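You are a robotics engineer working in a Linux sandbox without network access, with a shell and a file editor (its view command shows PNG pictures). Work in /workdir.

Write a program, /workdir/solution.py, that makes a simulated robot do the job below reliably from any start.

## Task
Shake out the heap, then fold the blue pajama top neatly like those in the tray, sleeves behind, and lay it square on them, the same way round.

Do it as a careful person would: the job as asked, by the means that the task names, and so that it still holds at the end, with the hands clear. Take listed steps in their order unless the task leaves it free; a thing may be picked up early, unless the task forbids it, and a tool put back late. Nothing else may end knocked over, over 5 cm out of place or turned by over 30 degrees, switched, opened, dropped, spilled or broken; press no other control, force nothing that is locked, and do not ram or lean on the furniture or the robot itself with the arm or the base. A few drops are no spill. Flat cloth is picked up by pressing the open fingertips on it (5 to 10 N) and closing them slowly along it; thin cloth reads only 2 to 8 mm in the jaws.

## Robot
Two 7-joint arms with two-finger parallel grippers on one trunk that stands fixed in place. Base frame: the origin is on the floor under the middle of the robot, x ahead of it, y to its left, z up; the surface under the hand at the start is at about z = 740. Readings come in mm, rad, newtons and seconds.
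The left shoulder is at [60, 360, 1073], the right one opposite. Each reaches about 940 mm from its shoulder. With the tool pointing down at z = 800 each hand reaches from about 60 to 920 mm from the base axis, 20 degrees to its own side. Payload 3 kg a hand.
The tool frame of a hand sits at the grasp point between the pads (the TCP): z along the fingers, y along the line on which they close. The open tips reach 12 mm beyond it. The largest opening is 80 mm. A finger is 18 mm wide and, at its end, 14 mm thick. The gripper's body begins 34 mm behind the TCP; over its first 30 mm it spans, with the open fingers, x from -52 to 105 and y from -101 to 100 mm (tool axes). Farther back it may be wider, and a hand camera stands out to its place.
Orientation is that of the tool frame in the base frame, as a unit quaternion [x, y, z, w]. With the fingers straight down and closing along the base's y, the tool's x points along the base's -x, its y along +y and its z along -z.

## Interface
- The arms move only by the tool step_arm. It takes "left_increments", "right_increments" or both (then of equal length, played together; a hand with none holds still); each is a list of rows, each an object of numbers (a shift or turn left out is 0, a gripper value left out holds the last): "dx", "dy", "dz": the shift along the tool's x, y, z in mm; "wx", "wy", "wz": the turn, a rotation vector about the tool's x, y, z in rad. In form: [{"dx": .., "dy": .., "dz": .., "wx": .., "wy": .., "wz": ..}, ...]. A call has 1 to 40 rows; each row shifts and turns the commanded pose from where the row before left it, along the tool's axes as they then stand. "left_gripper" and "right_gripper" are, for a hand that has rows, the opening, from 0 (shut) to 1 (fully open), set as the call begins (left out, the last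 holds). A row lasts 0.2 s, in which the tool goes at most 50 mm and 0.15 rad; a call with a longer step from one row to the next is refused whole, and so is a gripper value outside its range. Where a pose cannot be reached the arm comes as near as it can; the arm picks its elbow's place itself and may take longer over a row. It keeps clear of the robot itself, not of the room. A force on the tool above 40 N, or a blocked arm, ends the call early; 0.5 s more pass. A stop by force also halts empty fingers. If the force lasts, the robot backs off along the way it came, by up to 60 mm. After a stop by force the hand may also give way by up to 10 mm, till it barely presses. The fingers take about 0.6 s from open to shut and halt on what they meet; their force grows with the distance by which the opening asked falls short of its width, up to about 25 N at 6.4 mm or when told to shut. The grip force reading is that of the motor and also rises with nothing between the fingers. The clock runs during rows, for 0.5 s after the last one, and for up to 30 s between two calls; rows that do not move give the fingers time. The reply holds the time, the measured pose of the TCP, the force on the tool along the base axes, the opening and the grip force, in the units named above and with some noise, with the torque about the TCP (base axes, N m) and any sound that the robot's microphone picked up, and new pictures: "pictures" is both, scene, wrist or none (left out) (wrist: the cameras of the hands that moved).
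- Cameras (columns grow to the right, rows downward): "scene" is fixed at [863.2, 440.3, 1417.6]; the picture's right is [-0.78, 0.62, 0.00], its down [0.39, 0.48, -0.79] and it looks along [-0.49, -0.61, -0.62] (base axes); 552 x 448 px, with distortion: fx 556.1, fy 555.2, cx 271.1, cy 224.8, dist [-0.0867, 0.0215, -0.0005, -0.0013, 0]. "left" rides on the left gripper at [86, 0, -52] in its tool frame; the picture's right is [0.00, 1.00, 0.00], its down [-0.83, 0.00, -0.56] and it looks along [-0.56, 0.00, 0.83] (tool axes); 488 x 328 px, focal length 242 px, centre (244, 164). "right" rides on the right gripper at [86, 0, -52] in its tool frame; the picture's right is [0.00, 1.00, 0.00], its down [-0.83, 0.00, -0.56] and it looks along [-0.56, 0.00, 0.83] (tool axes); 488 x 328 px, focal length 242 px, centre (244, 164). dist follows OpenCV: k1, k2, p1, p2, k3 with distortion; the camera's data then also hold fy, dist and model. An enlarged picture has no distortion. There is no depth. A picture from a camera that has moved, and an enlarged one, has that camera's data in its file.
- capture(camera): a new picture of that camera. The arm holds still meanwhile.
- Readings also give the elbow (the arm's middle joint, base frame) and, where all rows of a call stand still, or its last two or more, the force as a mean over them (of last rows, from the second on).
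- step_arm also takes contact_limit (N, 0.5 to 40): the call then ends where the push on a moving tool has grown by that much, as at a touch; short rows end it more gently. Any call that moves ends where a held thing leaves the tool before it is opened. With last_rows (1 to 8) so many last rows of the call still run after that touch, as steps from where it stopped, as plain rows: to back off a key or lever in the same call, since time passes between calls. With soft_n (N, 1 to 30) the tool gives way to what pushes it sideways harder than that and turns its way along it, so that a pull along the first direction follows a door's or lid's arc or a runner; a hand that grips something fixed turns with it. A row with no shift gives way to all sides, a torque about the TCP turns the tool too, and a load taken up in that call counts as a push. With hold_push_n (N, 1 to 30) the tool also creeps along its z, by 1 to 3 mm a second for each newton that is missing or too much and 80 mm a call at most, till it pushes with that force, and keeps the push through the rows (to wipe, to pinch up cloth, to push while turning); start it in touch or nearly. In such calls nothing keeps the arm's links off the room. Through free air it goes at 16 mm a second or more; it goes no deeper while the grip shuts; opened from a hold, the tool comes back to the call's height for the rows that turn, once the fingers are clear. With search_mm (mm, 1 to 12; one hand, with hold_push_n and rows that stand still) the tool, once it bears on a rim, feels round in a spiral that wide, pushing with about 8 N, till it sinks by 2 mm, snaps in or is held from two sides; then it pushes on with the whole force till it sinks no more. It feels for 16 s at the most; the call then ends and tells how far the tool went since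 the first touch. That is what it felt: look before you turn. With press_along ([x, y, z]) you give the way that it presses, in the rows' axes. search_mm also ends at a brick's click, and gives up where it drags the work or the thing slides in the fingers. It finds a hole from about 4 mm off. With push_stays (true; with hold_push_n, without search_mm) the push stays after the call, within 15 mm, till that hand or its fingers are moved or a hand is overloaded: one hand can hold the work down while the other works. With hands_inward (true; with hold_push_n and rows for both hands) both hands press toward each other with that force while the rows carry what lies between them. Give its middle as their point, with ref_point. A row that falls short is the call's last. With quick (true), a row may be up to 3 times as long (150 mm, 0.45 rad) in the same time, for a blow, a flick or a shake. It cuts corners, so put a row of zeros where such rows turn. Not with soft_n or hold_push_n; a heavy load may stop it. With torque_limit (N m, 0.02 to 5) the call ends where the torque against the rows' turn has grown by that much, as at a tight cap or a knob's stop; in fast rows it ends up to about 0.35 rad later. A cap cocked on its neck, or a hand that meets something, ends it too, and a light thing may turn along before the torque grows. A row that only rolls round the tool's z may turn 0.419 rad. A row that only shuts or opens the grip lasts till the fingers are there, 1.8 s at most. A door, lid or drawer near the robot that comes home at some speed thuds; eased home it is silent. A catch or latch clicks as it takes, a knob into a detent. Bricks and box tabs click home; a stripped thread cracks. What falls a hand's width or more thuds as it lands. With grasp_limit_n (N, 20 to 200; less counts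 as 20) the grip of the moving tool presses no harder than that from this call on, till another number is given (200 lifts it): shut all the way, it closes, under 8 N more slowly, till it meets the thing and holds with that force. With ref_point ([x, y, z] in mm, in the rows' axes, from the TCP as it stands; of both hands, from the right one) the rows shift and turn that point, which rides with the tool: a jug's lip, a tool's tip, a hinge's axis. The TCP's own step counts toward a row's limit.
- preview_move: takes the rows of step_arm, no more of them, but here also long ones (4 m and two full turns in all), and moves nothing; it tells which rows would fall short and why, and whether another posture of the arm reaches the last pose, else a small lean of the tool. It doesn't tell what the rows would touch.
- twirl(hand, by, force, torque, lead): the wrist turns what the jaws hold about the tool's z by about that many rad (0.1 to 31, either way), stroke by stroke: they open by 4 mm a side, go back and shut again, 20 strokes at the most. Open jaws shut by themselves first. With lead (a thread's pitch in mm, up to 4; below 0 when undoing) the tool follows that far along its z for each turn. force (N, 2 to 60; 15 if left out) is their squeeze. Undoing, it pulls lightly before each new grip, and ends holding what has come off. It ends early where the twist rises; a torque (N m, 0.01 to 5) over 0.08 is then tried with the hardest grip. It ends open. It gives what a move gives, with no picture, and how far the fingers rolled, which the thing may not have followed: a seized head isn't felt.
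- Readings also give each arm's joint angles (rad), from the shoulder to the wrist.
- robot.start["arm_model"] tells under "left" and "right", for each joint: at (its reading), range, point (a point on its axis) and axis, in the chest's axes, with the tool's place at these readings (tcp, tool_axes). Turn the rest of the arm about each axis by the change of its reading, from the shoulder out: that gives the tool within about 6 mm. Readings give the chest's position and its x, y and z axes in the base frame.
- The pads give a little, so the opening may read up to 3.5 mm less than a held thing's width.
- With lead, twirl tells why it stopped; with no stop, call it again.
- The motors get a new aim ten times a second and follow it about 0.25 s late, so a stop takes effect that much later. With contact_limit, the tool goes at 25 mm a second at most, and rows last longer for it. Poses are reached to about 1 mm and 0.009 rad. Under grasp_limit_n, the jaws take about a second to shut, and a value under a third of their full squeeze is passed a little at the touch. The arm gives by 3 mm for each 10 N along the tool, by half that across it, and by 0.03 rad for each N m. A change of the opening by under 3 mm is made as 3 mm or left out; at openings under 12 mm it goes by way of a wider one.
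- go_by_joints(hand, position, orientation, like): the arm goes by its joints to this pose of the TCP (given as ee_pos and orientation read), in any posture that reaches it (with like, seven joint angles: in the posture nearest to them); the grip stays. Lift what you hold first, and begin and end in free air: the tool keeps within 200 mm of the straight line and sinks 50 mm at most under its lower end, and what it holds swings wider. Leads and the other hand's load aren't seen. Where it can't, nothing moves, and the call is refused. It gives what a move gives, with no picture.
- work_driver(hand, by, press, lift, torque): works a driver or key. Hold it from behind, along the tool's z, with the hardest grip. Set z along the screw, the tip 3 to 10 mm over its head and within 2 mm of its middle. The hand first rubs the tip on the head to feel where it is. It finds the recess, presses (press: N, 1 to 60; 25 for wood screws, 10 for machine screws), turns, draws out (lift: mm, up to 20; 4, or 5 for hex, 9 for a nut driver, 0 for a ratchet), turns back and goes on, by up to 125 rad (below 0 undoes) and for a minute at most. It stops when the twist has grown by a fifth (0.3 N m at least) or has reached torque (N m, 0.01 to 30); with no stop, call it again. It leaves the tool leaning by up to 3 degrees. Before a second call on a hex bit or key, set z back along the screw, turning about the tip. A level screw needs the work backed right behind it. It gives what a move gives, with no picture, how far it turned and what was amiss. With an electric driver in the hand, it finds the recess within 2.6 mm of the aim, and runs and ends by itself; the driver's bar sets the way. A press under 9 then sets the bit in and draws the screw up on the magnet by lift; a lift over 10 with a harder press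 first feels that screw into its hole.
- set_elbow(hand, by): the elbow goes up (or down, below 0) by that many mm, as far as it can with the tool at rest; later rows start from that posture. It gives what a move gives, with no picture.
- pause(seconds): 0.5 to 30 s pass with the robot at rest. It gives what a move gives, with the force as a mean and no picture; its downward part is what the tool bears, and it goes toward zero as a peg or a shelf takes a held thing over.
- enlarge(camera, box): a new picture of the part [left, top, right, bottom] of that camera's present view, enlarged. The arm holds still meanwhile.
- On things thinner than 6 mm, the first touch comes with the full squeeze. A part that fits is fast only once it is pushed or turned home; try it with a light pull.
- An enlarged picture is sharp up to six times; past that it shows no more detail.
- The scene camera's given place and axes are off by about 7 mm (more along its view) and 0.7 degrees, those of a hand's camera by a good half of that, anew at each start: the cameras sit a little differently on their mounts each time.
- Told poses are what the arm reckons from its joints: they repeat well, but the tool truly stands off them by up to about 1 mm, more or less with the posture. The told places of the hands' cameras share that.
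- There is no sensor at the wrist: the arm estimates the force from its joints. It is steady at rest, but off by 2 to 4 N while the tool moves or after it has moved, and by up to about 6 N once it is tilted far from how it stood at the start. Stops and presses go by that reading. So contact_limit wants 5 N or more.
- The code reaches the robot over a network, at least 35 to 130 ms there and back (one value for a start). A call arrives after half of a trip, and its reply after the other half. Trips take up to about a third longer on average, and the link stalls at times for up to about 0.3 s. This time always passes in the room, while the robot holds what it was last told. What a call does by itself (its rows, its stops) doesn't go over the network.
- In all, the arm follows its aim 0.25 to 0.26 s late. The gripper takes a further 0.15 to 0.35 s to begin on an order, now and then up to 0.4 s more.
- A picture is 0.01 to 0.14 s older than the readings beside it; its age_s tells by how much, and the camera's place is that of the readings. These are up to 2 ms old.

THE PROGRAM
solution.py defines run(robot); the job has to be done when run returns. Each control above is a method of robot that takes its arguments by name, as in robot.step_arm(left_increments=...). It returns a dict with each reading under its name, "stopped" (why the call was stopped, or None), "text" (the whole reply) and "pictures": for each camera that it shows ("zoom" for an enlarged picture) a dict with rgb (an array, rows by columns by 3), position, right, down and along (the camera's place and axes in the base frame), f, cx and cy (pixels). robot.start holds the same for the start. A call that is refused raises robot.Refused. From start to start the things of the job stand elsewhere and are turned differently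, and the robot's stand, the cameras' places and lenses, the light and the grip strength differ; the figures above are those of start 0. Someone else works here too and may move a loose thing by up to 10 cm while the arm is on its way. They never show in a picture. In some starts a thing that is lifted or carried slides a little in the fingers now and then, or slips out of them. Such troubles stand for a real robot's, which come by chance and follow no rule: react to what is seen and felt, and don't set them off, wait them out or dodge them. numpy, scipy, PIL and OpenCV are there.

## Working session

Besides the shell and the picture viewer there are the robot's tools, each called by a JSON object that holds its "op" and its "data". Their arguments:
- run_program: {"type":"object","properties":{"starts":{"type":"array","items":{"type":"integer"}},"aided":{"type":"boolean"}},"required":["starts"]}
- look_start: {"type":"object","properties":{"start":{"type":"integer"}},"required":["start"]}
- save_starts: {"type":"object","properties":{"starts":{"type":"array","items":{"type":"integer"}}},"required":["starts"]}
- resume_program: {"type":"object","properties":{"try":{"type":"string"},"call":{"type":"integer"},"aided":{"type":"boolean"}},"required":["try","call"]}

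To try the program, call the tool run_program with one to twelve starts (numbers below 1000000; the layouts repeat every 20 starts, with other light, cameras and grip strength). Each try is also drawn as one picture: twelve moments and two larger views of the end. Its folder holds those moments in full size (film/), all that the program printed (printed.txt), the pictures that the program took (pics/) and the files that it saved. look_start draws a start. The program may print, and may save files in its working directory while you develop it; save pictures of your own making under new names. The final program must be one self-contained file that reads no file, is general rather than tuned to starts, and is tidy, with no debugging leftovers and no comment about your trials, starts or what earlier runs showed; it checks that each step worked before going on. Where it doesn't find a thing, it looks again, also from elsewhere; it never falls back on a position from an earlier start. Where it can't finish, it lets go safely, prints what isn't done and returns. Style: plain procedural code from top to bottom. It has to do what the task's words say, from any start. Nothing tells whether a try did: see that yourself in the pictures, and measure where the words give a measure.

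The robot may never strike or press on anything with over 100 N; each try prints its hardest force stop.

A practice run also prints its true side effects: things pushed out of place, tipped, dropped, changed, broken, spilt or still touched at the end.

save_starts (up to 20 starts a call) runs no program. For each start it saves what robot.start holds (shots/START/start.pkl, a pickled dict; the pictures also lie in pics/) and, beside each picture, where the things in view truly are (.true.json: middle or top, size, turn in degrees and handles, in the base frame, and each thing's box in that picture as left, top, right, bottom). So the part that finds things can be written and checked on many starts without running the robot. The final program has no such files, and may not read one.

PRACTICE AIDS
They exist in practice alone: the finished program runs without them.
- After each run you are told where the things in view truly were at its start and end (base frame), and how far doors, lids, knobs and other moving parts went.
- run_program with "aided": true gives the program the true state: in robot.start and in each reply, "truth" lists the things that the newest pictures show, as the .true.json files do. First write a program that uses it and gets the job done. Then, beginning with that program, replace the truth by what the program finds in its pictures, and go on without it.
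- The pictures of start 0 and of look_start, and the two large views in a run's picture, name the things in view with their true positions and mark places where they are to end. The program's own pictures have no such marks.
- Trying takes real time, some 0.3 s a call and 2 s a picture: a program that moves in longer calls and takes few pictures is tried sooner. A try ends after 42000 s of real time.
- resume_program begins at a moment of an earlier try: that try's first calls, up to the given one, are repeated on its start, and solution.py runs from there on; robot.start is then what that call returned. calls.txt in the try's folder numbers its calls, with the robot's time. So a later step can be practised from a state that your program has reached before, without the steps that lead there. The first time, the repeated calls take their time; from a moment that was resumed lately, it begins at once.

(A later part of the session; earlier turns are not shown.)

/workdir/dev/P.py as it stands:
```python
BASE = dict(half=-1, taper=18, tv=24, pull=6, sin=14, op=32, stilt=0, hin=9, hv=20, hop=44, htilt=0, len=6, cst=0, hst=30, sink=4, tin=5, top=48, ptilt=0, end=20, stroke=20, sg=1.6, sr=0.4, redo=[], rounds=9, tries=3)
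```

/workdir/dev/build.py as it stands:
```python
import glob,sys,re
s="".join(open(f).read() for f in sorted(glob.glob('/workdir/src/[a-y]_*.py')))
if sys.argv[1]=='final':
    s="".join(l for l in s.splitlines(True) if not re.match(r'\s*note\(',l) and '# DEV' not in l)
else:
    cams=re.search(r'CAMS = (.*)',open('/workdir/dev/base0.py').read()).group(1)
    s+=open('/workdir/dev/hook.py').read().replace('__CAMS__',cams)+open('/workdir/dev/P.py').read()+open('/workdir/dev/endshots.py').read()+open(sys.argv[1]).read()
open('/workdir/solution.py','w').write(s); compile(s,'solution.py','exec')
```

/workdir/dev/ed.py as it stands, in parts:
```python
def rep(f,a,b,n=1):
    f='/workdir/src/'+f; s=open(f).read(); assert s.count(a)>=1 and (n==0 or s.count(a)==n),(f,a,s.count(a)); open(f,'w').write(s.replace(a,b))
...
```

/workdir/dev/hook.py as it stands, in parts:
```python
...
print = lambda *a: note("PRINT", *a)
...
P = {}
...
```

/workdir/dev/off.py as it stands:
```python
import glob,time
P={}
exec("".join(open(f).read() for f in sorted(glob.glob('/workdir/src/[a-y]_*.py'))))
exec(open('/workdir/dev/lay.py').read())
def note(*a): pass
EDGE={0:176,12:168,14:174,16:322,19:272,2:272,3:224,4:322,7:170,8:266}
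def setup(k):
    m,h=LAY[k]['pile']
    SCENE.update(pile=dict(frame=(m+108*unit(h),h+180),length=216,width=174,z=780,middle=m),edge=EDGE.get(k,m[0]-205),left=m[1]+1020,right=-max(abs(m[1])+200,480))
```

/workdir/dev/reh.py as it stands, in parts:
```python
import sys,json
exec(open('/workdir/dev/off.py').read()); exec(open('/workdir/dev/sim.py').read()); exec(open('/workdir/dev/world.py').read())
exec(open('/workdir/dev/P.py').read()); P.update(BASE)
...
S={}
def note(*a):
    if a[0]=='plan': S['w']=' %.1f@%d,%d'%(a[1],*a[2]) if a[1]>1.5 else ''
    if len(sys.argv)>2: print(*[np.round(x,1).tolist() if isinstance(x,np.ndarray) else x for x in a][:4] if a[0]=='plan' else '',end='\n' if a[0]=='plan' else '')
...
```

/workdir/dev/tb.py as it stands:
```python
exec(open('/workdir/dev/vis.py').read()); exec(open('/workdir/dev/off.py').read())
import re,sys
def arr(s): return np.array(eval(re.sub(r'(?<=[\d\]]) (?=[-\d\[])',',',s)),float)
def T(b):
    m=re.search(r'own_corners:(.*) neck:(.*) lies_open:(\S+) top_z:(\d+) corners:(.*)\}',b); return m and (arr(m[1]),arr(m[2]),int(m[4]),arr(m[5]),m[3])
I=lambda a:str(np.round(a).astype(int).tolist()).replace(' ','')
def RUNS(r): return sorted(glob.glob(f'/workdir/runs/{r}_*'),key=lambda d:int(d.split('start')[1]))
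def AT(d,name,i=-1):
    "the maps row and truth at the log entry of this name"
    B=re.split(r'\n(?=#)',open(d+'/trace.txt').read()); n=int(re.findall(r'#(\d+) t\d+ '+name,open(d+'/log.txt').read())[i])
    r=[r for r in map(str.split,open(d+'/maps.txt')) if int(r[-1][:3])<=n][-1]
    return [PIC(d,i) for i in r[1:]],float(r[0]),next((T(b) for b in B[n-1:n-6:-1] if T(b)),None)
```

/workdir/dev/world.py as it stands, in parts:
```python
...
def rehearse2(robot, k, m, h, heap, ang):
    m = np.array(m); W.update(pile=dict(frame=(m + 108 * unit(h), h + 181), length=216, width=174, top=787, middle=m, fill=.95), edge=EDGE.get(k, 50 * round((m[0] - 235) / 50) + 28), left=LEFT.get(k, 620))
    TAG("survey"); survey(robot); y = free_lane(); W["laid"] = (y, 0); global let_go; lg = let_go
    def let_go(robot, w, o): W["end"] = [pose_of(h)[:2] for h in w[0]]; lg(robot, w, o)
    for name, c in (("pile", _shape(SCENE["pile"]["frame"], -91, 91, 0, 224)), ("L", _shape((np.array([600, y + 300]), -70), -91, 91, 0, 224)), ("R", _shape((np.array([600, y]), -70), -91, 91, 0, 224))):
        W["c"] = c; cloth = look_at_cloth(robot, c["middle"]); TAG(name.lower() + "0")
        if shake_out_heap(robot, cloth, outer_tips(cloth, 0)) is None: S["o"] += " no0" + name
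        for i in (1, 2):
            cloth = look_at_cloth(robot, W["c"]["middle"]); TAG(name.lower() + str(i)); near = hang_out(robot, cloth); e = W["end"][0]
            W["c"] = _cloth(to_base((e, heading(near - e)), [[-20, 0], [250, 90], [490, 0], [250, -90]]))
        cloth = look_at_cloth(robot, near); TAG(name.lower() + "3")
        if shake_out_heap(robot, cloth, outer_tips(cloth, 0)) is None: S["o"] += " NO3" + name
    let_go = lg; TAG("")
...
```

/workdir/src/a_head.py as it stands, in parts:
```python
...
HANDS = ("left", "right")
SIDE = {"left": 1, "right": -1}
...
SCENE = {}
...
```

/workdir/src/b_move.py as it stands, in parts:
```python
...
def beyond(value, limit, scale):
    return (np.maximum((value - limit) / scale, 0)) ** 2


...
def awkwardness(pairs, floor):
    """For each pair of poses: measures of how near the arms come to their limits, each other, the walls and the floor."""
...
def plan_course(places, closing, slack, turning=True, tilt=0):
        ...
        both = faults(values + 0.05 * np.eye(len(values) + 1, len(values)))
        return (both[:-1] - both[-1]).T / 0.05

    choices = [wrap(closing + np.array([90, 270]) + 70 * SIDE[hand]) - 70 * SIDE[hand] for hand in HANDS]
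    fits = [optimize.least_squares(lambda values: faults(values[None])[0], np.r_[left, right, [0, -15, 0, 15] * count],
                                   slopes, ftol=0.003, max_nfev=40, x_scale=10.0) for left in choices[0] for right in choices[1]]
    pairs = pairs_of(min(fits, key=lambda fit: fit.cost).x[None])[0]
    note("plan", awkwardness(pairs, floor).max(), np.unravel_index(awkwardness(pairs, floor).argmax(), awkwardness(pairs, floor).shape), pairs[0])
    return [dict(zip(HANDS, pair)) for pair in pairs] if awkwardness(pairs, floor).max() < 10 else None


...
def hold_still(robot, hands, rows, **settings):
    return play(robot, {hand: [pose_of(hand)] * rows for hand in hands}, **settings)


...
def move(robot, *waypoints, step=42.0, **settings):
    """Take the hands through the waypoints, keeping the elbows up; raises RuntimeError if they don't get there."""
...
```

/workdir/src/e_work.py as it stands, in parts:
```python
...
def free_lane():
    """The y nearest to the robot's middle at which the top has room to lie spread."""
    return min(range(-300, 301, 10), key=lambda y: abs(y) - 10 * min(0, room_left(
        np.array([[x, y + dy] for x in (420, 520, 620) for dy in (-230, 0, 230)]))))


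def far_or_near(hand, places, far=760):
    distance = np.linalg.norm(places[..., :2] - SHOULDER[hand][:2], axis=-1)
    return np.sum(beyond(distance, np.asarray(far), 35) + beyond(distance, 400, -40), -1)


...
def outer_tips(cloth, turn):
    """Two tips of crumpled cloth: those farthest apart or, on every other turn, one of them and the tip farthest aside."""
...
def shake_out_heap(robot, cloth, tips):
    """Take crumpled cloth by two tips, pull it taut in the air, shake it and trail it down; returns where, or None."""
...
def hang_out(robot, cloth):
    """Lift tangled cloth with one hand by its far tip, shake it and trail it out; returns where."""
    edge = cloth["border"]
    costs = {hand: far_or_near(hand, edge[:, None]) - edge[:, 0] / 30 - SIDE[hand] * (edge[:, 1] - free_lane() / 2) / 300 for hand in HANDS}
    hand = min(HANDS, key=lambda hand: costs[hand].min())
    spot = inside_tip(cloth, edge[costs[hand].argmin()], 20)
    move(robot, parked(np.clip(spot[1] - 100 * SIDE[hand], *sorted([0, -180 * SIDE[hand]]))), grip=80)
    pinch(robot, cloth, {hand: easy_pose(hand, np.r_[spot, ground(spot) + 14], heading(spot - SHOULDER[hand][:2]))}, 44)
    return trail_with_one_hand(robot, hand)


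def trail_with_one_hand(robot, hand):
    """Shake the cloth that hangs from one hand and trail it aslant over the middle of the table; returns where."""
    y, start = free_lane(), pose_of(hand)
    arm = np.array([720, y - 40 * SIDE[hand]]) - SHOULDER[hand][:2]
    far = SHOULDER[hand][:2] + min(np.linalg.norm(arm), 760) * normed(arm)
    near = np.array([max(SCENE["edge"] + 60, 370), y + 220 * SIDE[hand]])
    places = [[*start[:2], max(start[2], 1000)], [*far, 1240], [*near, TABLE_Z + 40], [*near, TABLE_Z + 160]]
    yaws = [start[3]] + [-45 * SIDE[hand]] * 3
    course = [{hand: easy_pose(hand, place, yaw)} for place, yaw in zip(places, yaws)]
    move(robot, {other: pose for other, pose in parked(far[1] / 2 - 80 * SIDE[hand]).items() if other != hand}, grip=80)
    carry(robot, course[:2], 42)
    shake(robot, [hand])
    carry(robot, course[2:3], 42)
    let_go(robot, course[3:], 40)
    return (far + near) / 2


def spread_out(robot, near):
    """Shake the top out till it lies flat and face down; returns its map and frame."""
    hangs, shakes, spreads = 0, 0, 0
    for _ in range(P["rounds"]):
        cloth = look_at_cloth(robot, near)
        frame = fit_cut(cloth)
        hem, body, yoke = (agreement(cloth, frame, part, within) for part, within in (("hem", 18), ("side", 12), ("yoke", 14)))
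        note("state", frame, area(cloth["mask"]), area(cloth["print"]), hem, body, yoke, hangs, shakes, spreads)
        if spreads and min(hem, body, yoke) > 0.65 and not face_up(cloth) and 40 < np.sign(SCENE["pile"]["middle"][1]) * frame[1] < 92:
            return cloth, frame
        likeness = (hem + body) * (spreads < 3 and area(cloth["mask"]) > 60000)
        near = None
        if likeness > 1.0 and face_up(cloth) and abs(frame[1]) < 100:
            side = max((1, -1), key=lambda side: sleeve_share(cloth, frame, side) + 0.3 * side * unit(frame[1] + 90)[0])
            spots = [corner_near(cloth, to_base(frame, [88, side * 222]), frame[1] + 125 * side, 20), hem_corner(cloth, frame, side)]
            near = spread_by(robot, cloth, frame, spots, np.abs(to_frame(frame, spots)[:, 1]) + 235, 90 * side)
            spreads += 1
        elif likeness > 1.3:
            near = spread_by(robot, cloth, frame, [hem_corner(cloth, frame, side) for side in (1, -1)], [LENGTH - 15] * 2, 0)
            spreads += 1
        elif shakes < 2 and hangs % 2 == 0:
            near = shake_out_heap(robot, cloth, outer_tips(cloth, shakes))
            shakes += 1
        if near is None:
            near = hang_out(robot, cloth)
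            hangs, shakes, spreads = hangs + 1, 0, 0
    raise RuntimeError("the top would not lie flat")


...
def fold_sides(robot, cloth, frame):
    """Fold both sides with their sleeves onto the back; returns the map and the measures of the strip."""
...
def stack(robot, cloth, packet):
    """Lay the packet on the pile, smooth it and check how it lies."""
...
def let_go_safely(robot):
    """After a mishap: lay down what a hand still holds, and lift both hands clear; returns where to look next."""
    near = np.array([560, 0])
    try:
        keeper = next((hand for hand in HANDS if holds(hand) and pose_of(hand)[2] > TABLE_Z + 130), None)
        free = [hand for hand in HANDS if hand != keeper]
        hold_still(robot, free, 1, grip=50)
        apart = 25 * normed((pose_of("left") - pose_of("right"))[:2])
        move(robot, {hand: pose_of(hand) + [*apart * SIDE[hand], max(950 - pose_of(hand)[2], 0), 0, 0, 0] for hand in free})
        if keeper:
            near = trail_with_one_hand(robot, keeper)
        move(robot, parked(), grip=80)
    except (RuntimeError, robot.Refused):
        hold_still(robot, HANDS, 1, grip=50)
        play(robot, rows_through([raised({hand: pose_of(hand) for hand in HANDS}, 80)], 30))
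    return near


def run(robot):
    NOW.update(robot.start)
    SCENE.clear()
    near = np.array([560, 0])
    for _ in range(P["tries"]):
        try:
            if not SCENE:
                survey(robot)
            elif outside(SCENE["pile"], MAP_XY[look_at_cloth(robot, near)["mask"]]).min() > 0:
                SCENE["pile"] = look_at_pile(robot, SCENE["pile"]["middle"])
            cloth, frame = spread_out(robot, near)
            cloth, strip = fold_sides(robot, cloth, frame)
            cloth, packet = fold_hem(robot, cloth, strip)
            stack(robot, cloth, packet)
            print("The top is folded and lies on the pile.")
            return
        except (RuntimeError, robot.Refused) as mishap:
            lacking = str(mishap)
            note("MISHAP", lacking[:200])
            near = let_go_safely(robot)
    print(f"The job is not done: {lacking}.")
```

```bash
cd /workdir; python3 - <<'E'
exec(open('dev/ed.py').read())
rep('e_work.py','''    costs = {hand: far_or_near(hand, edge[:, None]) - edge[:, 0] / 30 - SIDE[hand] * (edge[:, 1] - free_lane() / 2) / 300 for hand in HANDS}
''','''    x, y = edge.T
    cost = beyond(y, SCENE["left"] - 200, 20) + beyond(y, SCENE["right"] + 200, -20) - x / 30
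    costs = {hand: cost + far_or_near(hand, edge[:, None]) - SIDE[hand] * (y - free_lane() / 2) / 300 for hand in HANDS}
''')
rep('e_work.py','y + 220 * SIDE[hand]])','y + 190 * SIDE[hand]])')
rep('e_work.py','for x in (420, 520, 620)','for x in (360, 440, 520, 600)')
rep('e_work.py','''def spread_out(robot, near):''','''def spread_out(robot, near, folded):''')
rep('e_work.py','hangs, shakes, spreads = 0, 0, 0','hangs, shakes, spreads = (0, 2, 3) if folded else (0, 0, 0)')
rep('e_work.py','''    near = np.array([560, 0])
    for _ in range(P["tries"]):''','''    near, folded = np.array([560, 0]), False
    for _ in range(P["tries"]):''')
rep('e_work.py','''            cloth, frame = spread_out(robot, near)
            cloth, strip = fold_sides(robot, cloth, frame)
''','''            cloth, frame = spread_out(robot, near, folded)
            cloth, strip = fold_sides(robot, cloth, frame)
            folded = True
''')
rep('b_move.py','awkwardness(pairs, floor).max() < 10','awkwardness(pairs, floor).max() < 9')
s=open('dev/world.py').read().replace('if shake_out_heap(robot, cloth, outer_tips(cloth, 0)) is None: S["o"] += " no0" + name','pass'); open('dev/world.py','w').write(s)
E
R2=1 bash dev/reh.sh | cut -c1-200
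cat > dev/faults.py <<'E'
import inspect
_carry = carry
def carry(robot, waypoints, step):
    "fault = (caller, nth call by it, share of the waypoints, hands that lose the cloth)"
    f = P.get("fault"); who = inspect.stack()[1].function
    if f and who == f[0]:
        P["n"] = P.get("n", 0) + 1
        if P["n"] == f[1]:
            i = max(1, int(len(waypoints) * f[2])); move(robot, *waypoints[:i], step=step, grip=0)
            note("FAULT", f); hold_still(robot, f[3], 1, grip=20); hold_still(robot, f[3], 1, grip=0)
            waypoints = waypoints[i - 1:]
    _carry(robot, waypoints, step)
E
cat dev/faults.py > dev/v11.py; cat >> dev/v11.py <<'E'
def variant(k):
    L, R = ("left",), ("right",)
    f = {0: ("shake_out_heap", 1, 0.7, L), 2: ("shake_out_heap", 2, 1, R), 3: ("spread_by", 1, 0.7, R), 5: ("spread_by", 2, 1, L), 6: ("spread_by", 1, 0.7, HANDS),
         9: ("turn_over", 1, 0.4, L), 11: ("turn_over", 2, 0.4, R), 14: ("turn_over", 3, 0.4, L), 15: ("lay_on_pile", 2, 1, R), 19: None, 13: None, 17: ("lay_on_pile", 1, 0.5, L)}[k]
    return dict(BASE, fault=f, redo=[True] if f is None else [], tag=str(f and f[0][:5]) + str(f and f[1]), tries=3, **(dict(sin=9, op=42) if k in (0, 3, 6, 14, 19, 17) else {}))
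E
python3 dev/build.py dev/v11.py
```

```text
0 40 0 
1 170 0  |pile1 wall4 |l1 wall6 |l2 wall7 |r2 wall-32
2 30 0  |survey wall5
3 0 0  |survey wall-13
4 40 0 
5 40 0  |survey wall9
6 60 0 
7 30 0  |survey wall9
8 0 0  |pile1 wall-7 |l2 wall-29 |r1 wall-22 |r2 wall8
9 50 0 
10 20 0 
11 70 0 
12 0 0 
13 0 0 
14 0 0  |survey wall0
15 120 0 
16 0 0  |survey wall-2
17 120 0 
18 70 0 
19 190 0  |pile0 wall2 |pile1 wall-9 |pile2 wall6 |l1 wall-10 |l2 wall-8 |r1 wall2 |r2 wall-50
```

{"op": "run_program", "data": {"starts": [0,2,3,5,6,9,11,14,15,19,13,17], "aided": true}}

```text
start 0: the program ran to its end; ended at 253 s after 173 calls; force stops 0; side effects: none; picture: runs/018_start0/film.png
truly, at the start (base frame, mm): blue pajama top middle [562.0, 17.0, 772.0], its own corners (two of the hem, then the upper outer ends) [[484.0, 33.0, 741.0], [557.0, 22.0, 741.0], [585.0, -91.0, 741.0], [528.0, 105.0, 741.0]], the middle of its top edge [638.0, -26.0, 745.0], 20% lying open; folded red pajama top middle [398.0, -373.0, 776.0], turned -61.0 degrees; folded yellow pajama top middle [401.0, -385.0, 755.0], turned -63.0 degrees; valet tray middle [400.0, -378.0, 747.0], turned -62.0 degrees
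truly, at the end (base frame, mm): blue pajama top middle [382.0, -376.0, 800.0], its own corners (two of the hem, then the upper outer ends) [[405.0, -283.0, 789.0], [459.0, -371.0, 796.0], [424.0, -390.0, 803.0], [394.0, -318.0, 793.0]], the middle of its top edge [493.0, -321.0, 788.0], 30% lying open; folded red pajama top middle [398.0, -373.0, 776.0], turned -61.0 degrees; folded yellow pajama top middle [401.0, -385.0, 755.0], turned -63.0 degrees; valet tray middle [400.0, -378.0, 747.0], turned -62.0 degrees

start 2: the program ran to its end; ended at 275 s after 174 calls; force stops 0; side effects: none; picture: runs/018_start2/film.png
truly, at the start (base frame, mm): blue pajama top middle [642.0, -27.0, 772.0], its own corners (two of the hem, then the upper outer ends) [[564.0, -41.0, 741.0], [635.0, -24.0, 741.0], [703.0, -118.0, 741.0], [577.0, 43.0, 741.0]], the middle of its top edge [728.0, -39.0, 745.0], 20% lying open; folded red pajama top middle [465.0, -348.0, 776.0], turned -82.0 degrees; valet tray middle [465.0, -353.0, 747.0], turned -83.0 degrees
truly, at the end (base frame, mm): blue pajama top middle [450.0, -349.0, 800.0], its own corners (two of the hem, then the upper outer ends) [[530.0, -303.0, 791.0], [540.0, -396.0, 788.0], [475.0, -381.0, 802.0], [460.0, -298.0, 804.0]], the middle of its top edge [573.0, -347.0, 788.0], 29% lying open; folded red pajama top middle [465.0, -348.0, 776.0], turned -82.0 degrees; folded yellow pajama top middle [467.0, -351.0, 755.0], turned -85.0 degrees; valet tray middle [465.0, -353.0, 747.0], turned -83.0 degrees

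start 3: the program ran to its end; ended at 336 s after 212 calls; force stops 0; side effects: none; picture: runs/018_start3/film.png
truly, at the start (base frame, mm): blue pajama top middle [686.0, -84.0, 772.0], its own corners (two of the hem, then the upper outer ends) [[609.0, -66.0, 741.0], [681.0, -79.0, 741.0], [707.0, -192.0, 741.0], [655.0, 5.0, 741.0]], the middle of its top edge [761.0, -129.0, 745.0], 20% lying open; folded red pajama top middle [436.0, -448.0, 776.0], turned -90.0 degrees; valet tray middle [435.0, -453.0, 747.0], turned -91.0 degrees
truly, at the end (base frame, mm): blue pajama top middle [421.0, -447.0, 800.0], its own corners (two of the hem, then the upper outer ends) [[498.0, -419.0, 791.0], [482.0, -501.0, 791.0], [454.0, -480.0, 803.0], [456.0, -391.0, 800.0]], the middle of its top edge [547.0, -450.0, 788.0], 29% lying open; folded red pajama top middle [436.0, -448.0, 776.0], turned -90.0 degrees; valet tray middle [435.0, -453.0, 747.0], turned -91.0 degrees

start 5: the program ran to its end; ended at 778 s after 464 calls; force stops 0; side effects: none; picture: runs/018_start5/film.png
truly, at the start (base frame, mm): blue pajama top middle [623.0, -36.0, 772.0], its own corners (two of the hem, then the upper outer ends) [[544.0, -41.0, 741.0], [616.0, -32.0, 741.0], [673.0, -134.0, 741.0], [567.0, 41.0, 741.0]], the middle of its top edge [707.0, -58.0, 745.0], 21% lying open; folded red pajama top middle [477.0, -355.0, 776.0], turned -68.0 degrees; folded yellow pajama top middle [480.0, -362.0, 755.0], turned -71.0 degrees; valet tray middle [478.0, -360.0, 747.0], turned -70.0 degrees
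truly, at the end (base frame, mm): blue pajama top middle [472.0, -360.0, 800.0], its own corners (two of the hem, then the upper outer ends) [[525.0, -277.0, 791.0], [554.0, -381.0, 794.0], [545.0, -407.0, 797.0], [501.0, -294.0, 795.0]], the middle of its top edge [593.0, -324.0, 782.0], 30% lying open; folded red pajama top middle [477.0, -355.0, 776.0], turned -68.0 degrees; valet tray middle [478.0, -360.0, 747.0], turned -70.0 degrees

start 6: the program ran to its end; ended at 274 s after 183 calls; force stops 0; side effects: none; picture: runs/018_start6/film.png
truly, at the start (base frame, mm): blue pajama top middle [651.0, 21.0, 772.0], its own corners (two of the hem, then the upper outer ends) [[576.0, 47.0, 741.0], [646.0, 27.0, 741.0], [660.0, -89.0, 741.0], [629.0, 113.0, 741.0]], the middle of its top edge [721.0, -31.0, 745.0], 21% lying open; folded red pajama top middle [475.0, -322.0, 776.0], turned -95.0 degrees; folded yellow pajama top middle [473.0, -335.0, 755.0], turned -97.0 degrees; valet tray middle [473.0, -327.0, 747.0], turned -96.0 degrees
truly, at the end (base frame, mm): blue pajama top middle [469.0, -324.0, 801.0], its own corners (two of the hem, then the upper outer ends) [[544.0, -305.0, 791.0], [527.0, -362.0, 789.0], [466.0, -373.0, 807.0], [501.0, -279.0, 804.0]], the middle of its top edge [597.0, -332.0, 776.0], 27% lying open; folded red pajama top middle [475.0, -322.0, 776.0], turned -95.0 degrees; folded yellow pajama top middle [473.0, -335.0, 755.0], turned -97.0 degrees; valet tray middle [473.0, -327.0, 747.0], turned -96.0 degrees

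start 9: the program ran to its end; ended at 445 s after 279 calls; force stops 0; side effects: none; picture: runs/018_start9/film.png
truly, at the start (base frame, mm): blue pajama top middle [664.0, 26.0, 772.0], its own corners (two of the hem, then the upper outer ends) [[590.0, -2.0, 741.0], [657.0, 27.0, 741.0], [740.0, -54.0, 741.0], [589.0, 83.0, 741.0]], the middle of its top edge [751.0, 28.0, 745.0], 21% lying open; folded red pajama top middle [445.0, -349.0, 776.0], turned -105.0 degrees; folded yellow pajama top middle [441.0, -358.0, 755.0], turned -108.0 degrees; valet tray middle [442.0, -354.0, 747.0], turned -106.0 degrees
truly, at the end (base frame, mm): blue pajama top middle [431.0, -349.0, 800.0], its own corners (two of the hem, then the upper outer ends) [[532.0, -323.0, 790.0], [499.0, -405.0, 793.0], [473.0, -355.0, 799.0], [475.0, -313.0, 800.0]], the middle of its top edge [546.0, -380.0, 788.0], 29% lying open; folded red pajama top middle [445.0, -349.0, 776.0], turned -105.0 degrees; folded yellow pajama top middle [441.0, -358.0, 755.0], turned -108.0 degrees; valet tray middle [442.0, -354.0, 747.0], turned -106.0 degrees

start 11: the program ran to its end; ended at 592 s after 374 calls; force stops 1, the hardest at 43 N; side effects: none; picture: runs/018_start11/film.png
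truly, at the start (base frame, mm): blue pajama top middle [679.0, 74.0, 772.0], its own corners (two of the hem, then the upper outer ends) [[600.0, 87.0, 741.0], [673.0, 79.0, 741.0], [707.0, -32.0, 741.0], [641.0, 161.0, 741.0]], the middle of its top edge [756.0, 34.0, 745.0], 21% lying open; folded red pajama top middle [437.0, -301.0, 776.0], turned -91.0 degrees; folded yellow pajama top middle [435.0, -311.0, 755.0], turned -93.0 degrees; valet tray middle [435.0, -306.0, 747.0], turned -92.0 degrees
truly, at the end (base frame, mm): blue pajama top middle [555.0, 83.0, 745.0], its own corners (two of the hem, then the upper outer ends) [[680.0, -123.0, 742.0], [417.0, -115.0, 755.0], [328.0, 186.0, 758.0], [688.0, 199.0, 741.0]], the middle of its top edge [551.0, 280.0, 745.0], 89% lying open; folded red pajama top middle [436.0, -302.0, 776.0], turned -90.0 degrees; folded yellow pajama top middle [435.0, -312.0, 755.0], turned -93.0 degrees; valet tray middle [435.0, -307.0, 747.0], turned -92.0 degrees

start 14: the program ran to its end; ended at 524 s after 331 calls; force stops 0; side effects: none; picture: runs/018_start14/film.png
truly, at the start (base frame, mm): blue pajama top middle [656.0, -23.0, 772.0], its own corners (two of the hem, then the upper outer ends) [[579.0, -6.0, 741.0], [651.0, -18.0, 741.0], [677.0, -131.0, 741.0], [624.0, 66.0, 741.0]], the middle of its top edge [731.0, -68.0, 745.0], 21% lying open; folded red pajama top middle [404.0, -434.0, 776.0], turned -116.0 degrees; valet tray middle [401.0, -438.0, 747.0], turned -117.0 degrees
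truly, at the end (base frame, mm): blue pajama top middle [401.0, -436.0, 800.0], its own corners (two of the hem, then the upper outer ends) [[500.0, -419.0, 788.0], [435.0, -494.0, 790.0], [433.0, -454.0, 805.0], [418.0, -473.0, 795.0]], the middle of its top edge [509.0, -499.0, 773.0], 29% lying open; folded red pajama top middle [404.0, -434.0, 776.0], turned -116.0 degrees; valet tray middle [401.0, -438.0, 747.0], turned -117.0 degrees

start 15: the program ran to its end; ended at 428 s after 266 calls; force stops 2, the hardest at 54 N; side effects: none; picture: runs/018_start15/film.png
truly, at the start (base frame, mm): blue pajama top middle [686.0, 125.0, 772.0], its own corners (two of the hem, then the upper outer ends) [[608.0, 116.0, 741.0], [679.0, 128.0, 741.0], [741.0, 30.0, 741.0], [627.0, 199.0, 741.0]], the middle of its top edge [772.0, 107.0, 745.0], 21% lying open; folded red pajama top middle [511.0, -288.0, 776.0], turned -112.0 degrees; folded yellow pajama top middle [505.0, -291.0, 755.0], turned -115.0 degrees; valet tray middle [508.0, -293.0, 747.0], turned -113.0 degrees
truly, at the end (base frame, mm): blue pajama top middle [464.0, 263.0, 755.0], its own corners (two of the hem, then the upper outer ends) [[621.0, 142.0, 742.0], [581.0, 129.0, 763.0], [442.0, 294.0, 777.0], [564.0, 223.0, 771.0]], the middle of its top edge [380.0, 358.0, 775.0], 34% lying open; folded red pajama top middle [511.0, -288.0, 776.0], turned -112.0 degrees; folded yellow pajama top middle [505.0, -291.0, 755.0], turned -115.0 degrees; valet tray middle [508.0, -293.0, 747.0], turned -113.0 degrees

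start 19: the program ran to its end; ended at 519 s after 327 calls; force stops 0; side effects: none; picture: runs/018_start19/film.png
truly, at the start (base frame, mm): blue pajama top middle [745.0, 177.0, 772.0], its own corners (two of the hem, then the upper outer ends) [[670.0, 205.0, 741.0], [740.0, 183.0, 741.0], [750.0, 67.0, 741.0], [726.0, 270.0, 741.0]], the middle of its top edge [812.0, 122.0, 745.0], 21% lying open; folded red pajama top middle [478.0, -188.0, 776.0], turned -86.0 degrees; folded yellow pajama top middle [480.0, -195.0, 755.0], turned -89.0 degrees; valet tray middle [477.0, -194.0, 747.0], turned -87.0 degrees
truly, at the end (base frame, mm): blue pajama top middle [457.0, -188.0, 801.0], its own corners (two of the hem, then the upper outer ends) [[542.0, -126.0, 789.0], [530.0, -198.0, 793.0], [480.0, -228.0, 800.0], [491.0, -145.0, 799.0]], the middle of its top edge [583.0, -190.0, 788.0], 26% lying open; folded red pajama top middle [478.0, -188.0, 776.0], turned -86.0 degrees; folded yellow pajama top middle [480.0, -195.0, 755.0], turned -89.0 degrees; valet tray middle [477.0, -193.0, 747.0], turned -87.0 degrees

start 13: the program ran to its end; ended at 497 s after 342 calls; force stops 0; side effects: none; picture: runs/018_start13/film.png
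truly, at the start (base frame, mm): blue pajama top middle [656.0, -139.0, 772.0], its own corners (two of the hem, then the upper outer ends) [[577.0, -146.0, 741.0], [649.0, -135.0, 741.0], [709.0, -235.0, 741.0], [598.0, -64.0, 741.0]], the middle of its top edge [740.0, -159.0, 745.0], 20% lying open; folded red pajama top middle [455.0, -400.0, 776.0], turned -85.0 degrees; valet tray middle [454.0, -405.0, 747.0], turned -86.0 degrees
truly, at the end (base frame, mm): blue pajama top middle [443.0, -403.0, 800.0], its own corners (two of the hem, then the upper outer ends) [[524.0, -341.0, 791.0], [510.0, -453.0, 793.0], [479.0, -474.0, 806.0], [475.0, -365.0, 801.0]], the middle of its top edge [563.0, -403.0, 788.0], 29% lying open; folded red pajama top middle [455.0, -400.0, 776.0], turned -85.0 degrees; valet tray middle [454.0, -405.0, 747.0], turned -86.0 degrees

start 17: the program ran to its end; ended at 845 s after 526 calls; force stops 0; side effects: none; picture: runs/018_start17/film.png
truly, at the start (base frame, mm): blue pajama top middle [641.0, 15.0, 772.0], its own corners (two of the hem, then the upper outer ends) [[565.0, -7.0, 741.0], [634.0, 17.0, 741.0], [711.0, -71.0, 741.0], [570.0, 78.0, 741.0]], the middle of its top edge [728.0, 11.0, 745.0], 21% lying open; folded red pajama top middle [461.0, -247.0, 776.0], turned -91.0 degrees; folded yellow pajama top middle [459.0, -257.0, 755.0], turned -94.0 degrees; valet tray middle [459.0, -251.0, 747.0], turned -92.0 degrees
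truly, at the end (base frame, mm): blue pajama top middle [444.0, -250.0, 800.0], its own corners (two of the hem, then the upper outer ends) [[541.0, -197.0, 791.0], [528.0, -302.0, 794.0], [501.0, -275.0, 809.0], [466.0, -272.0, 794.0]], the middle of its top edge [564.0, -251.0, 788.0], 29% lying open; folded red pajama top middle [461.0, -256.0, 776.0], turned -92.0 degrees; folded yellow pajama top middle [460.0, -267.0, 755.0], turned -94.0 degrees; valet tray middle [460.0, -262.0, 747.0], turned -93.0 degrees
```

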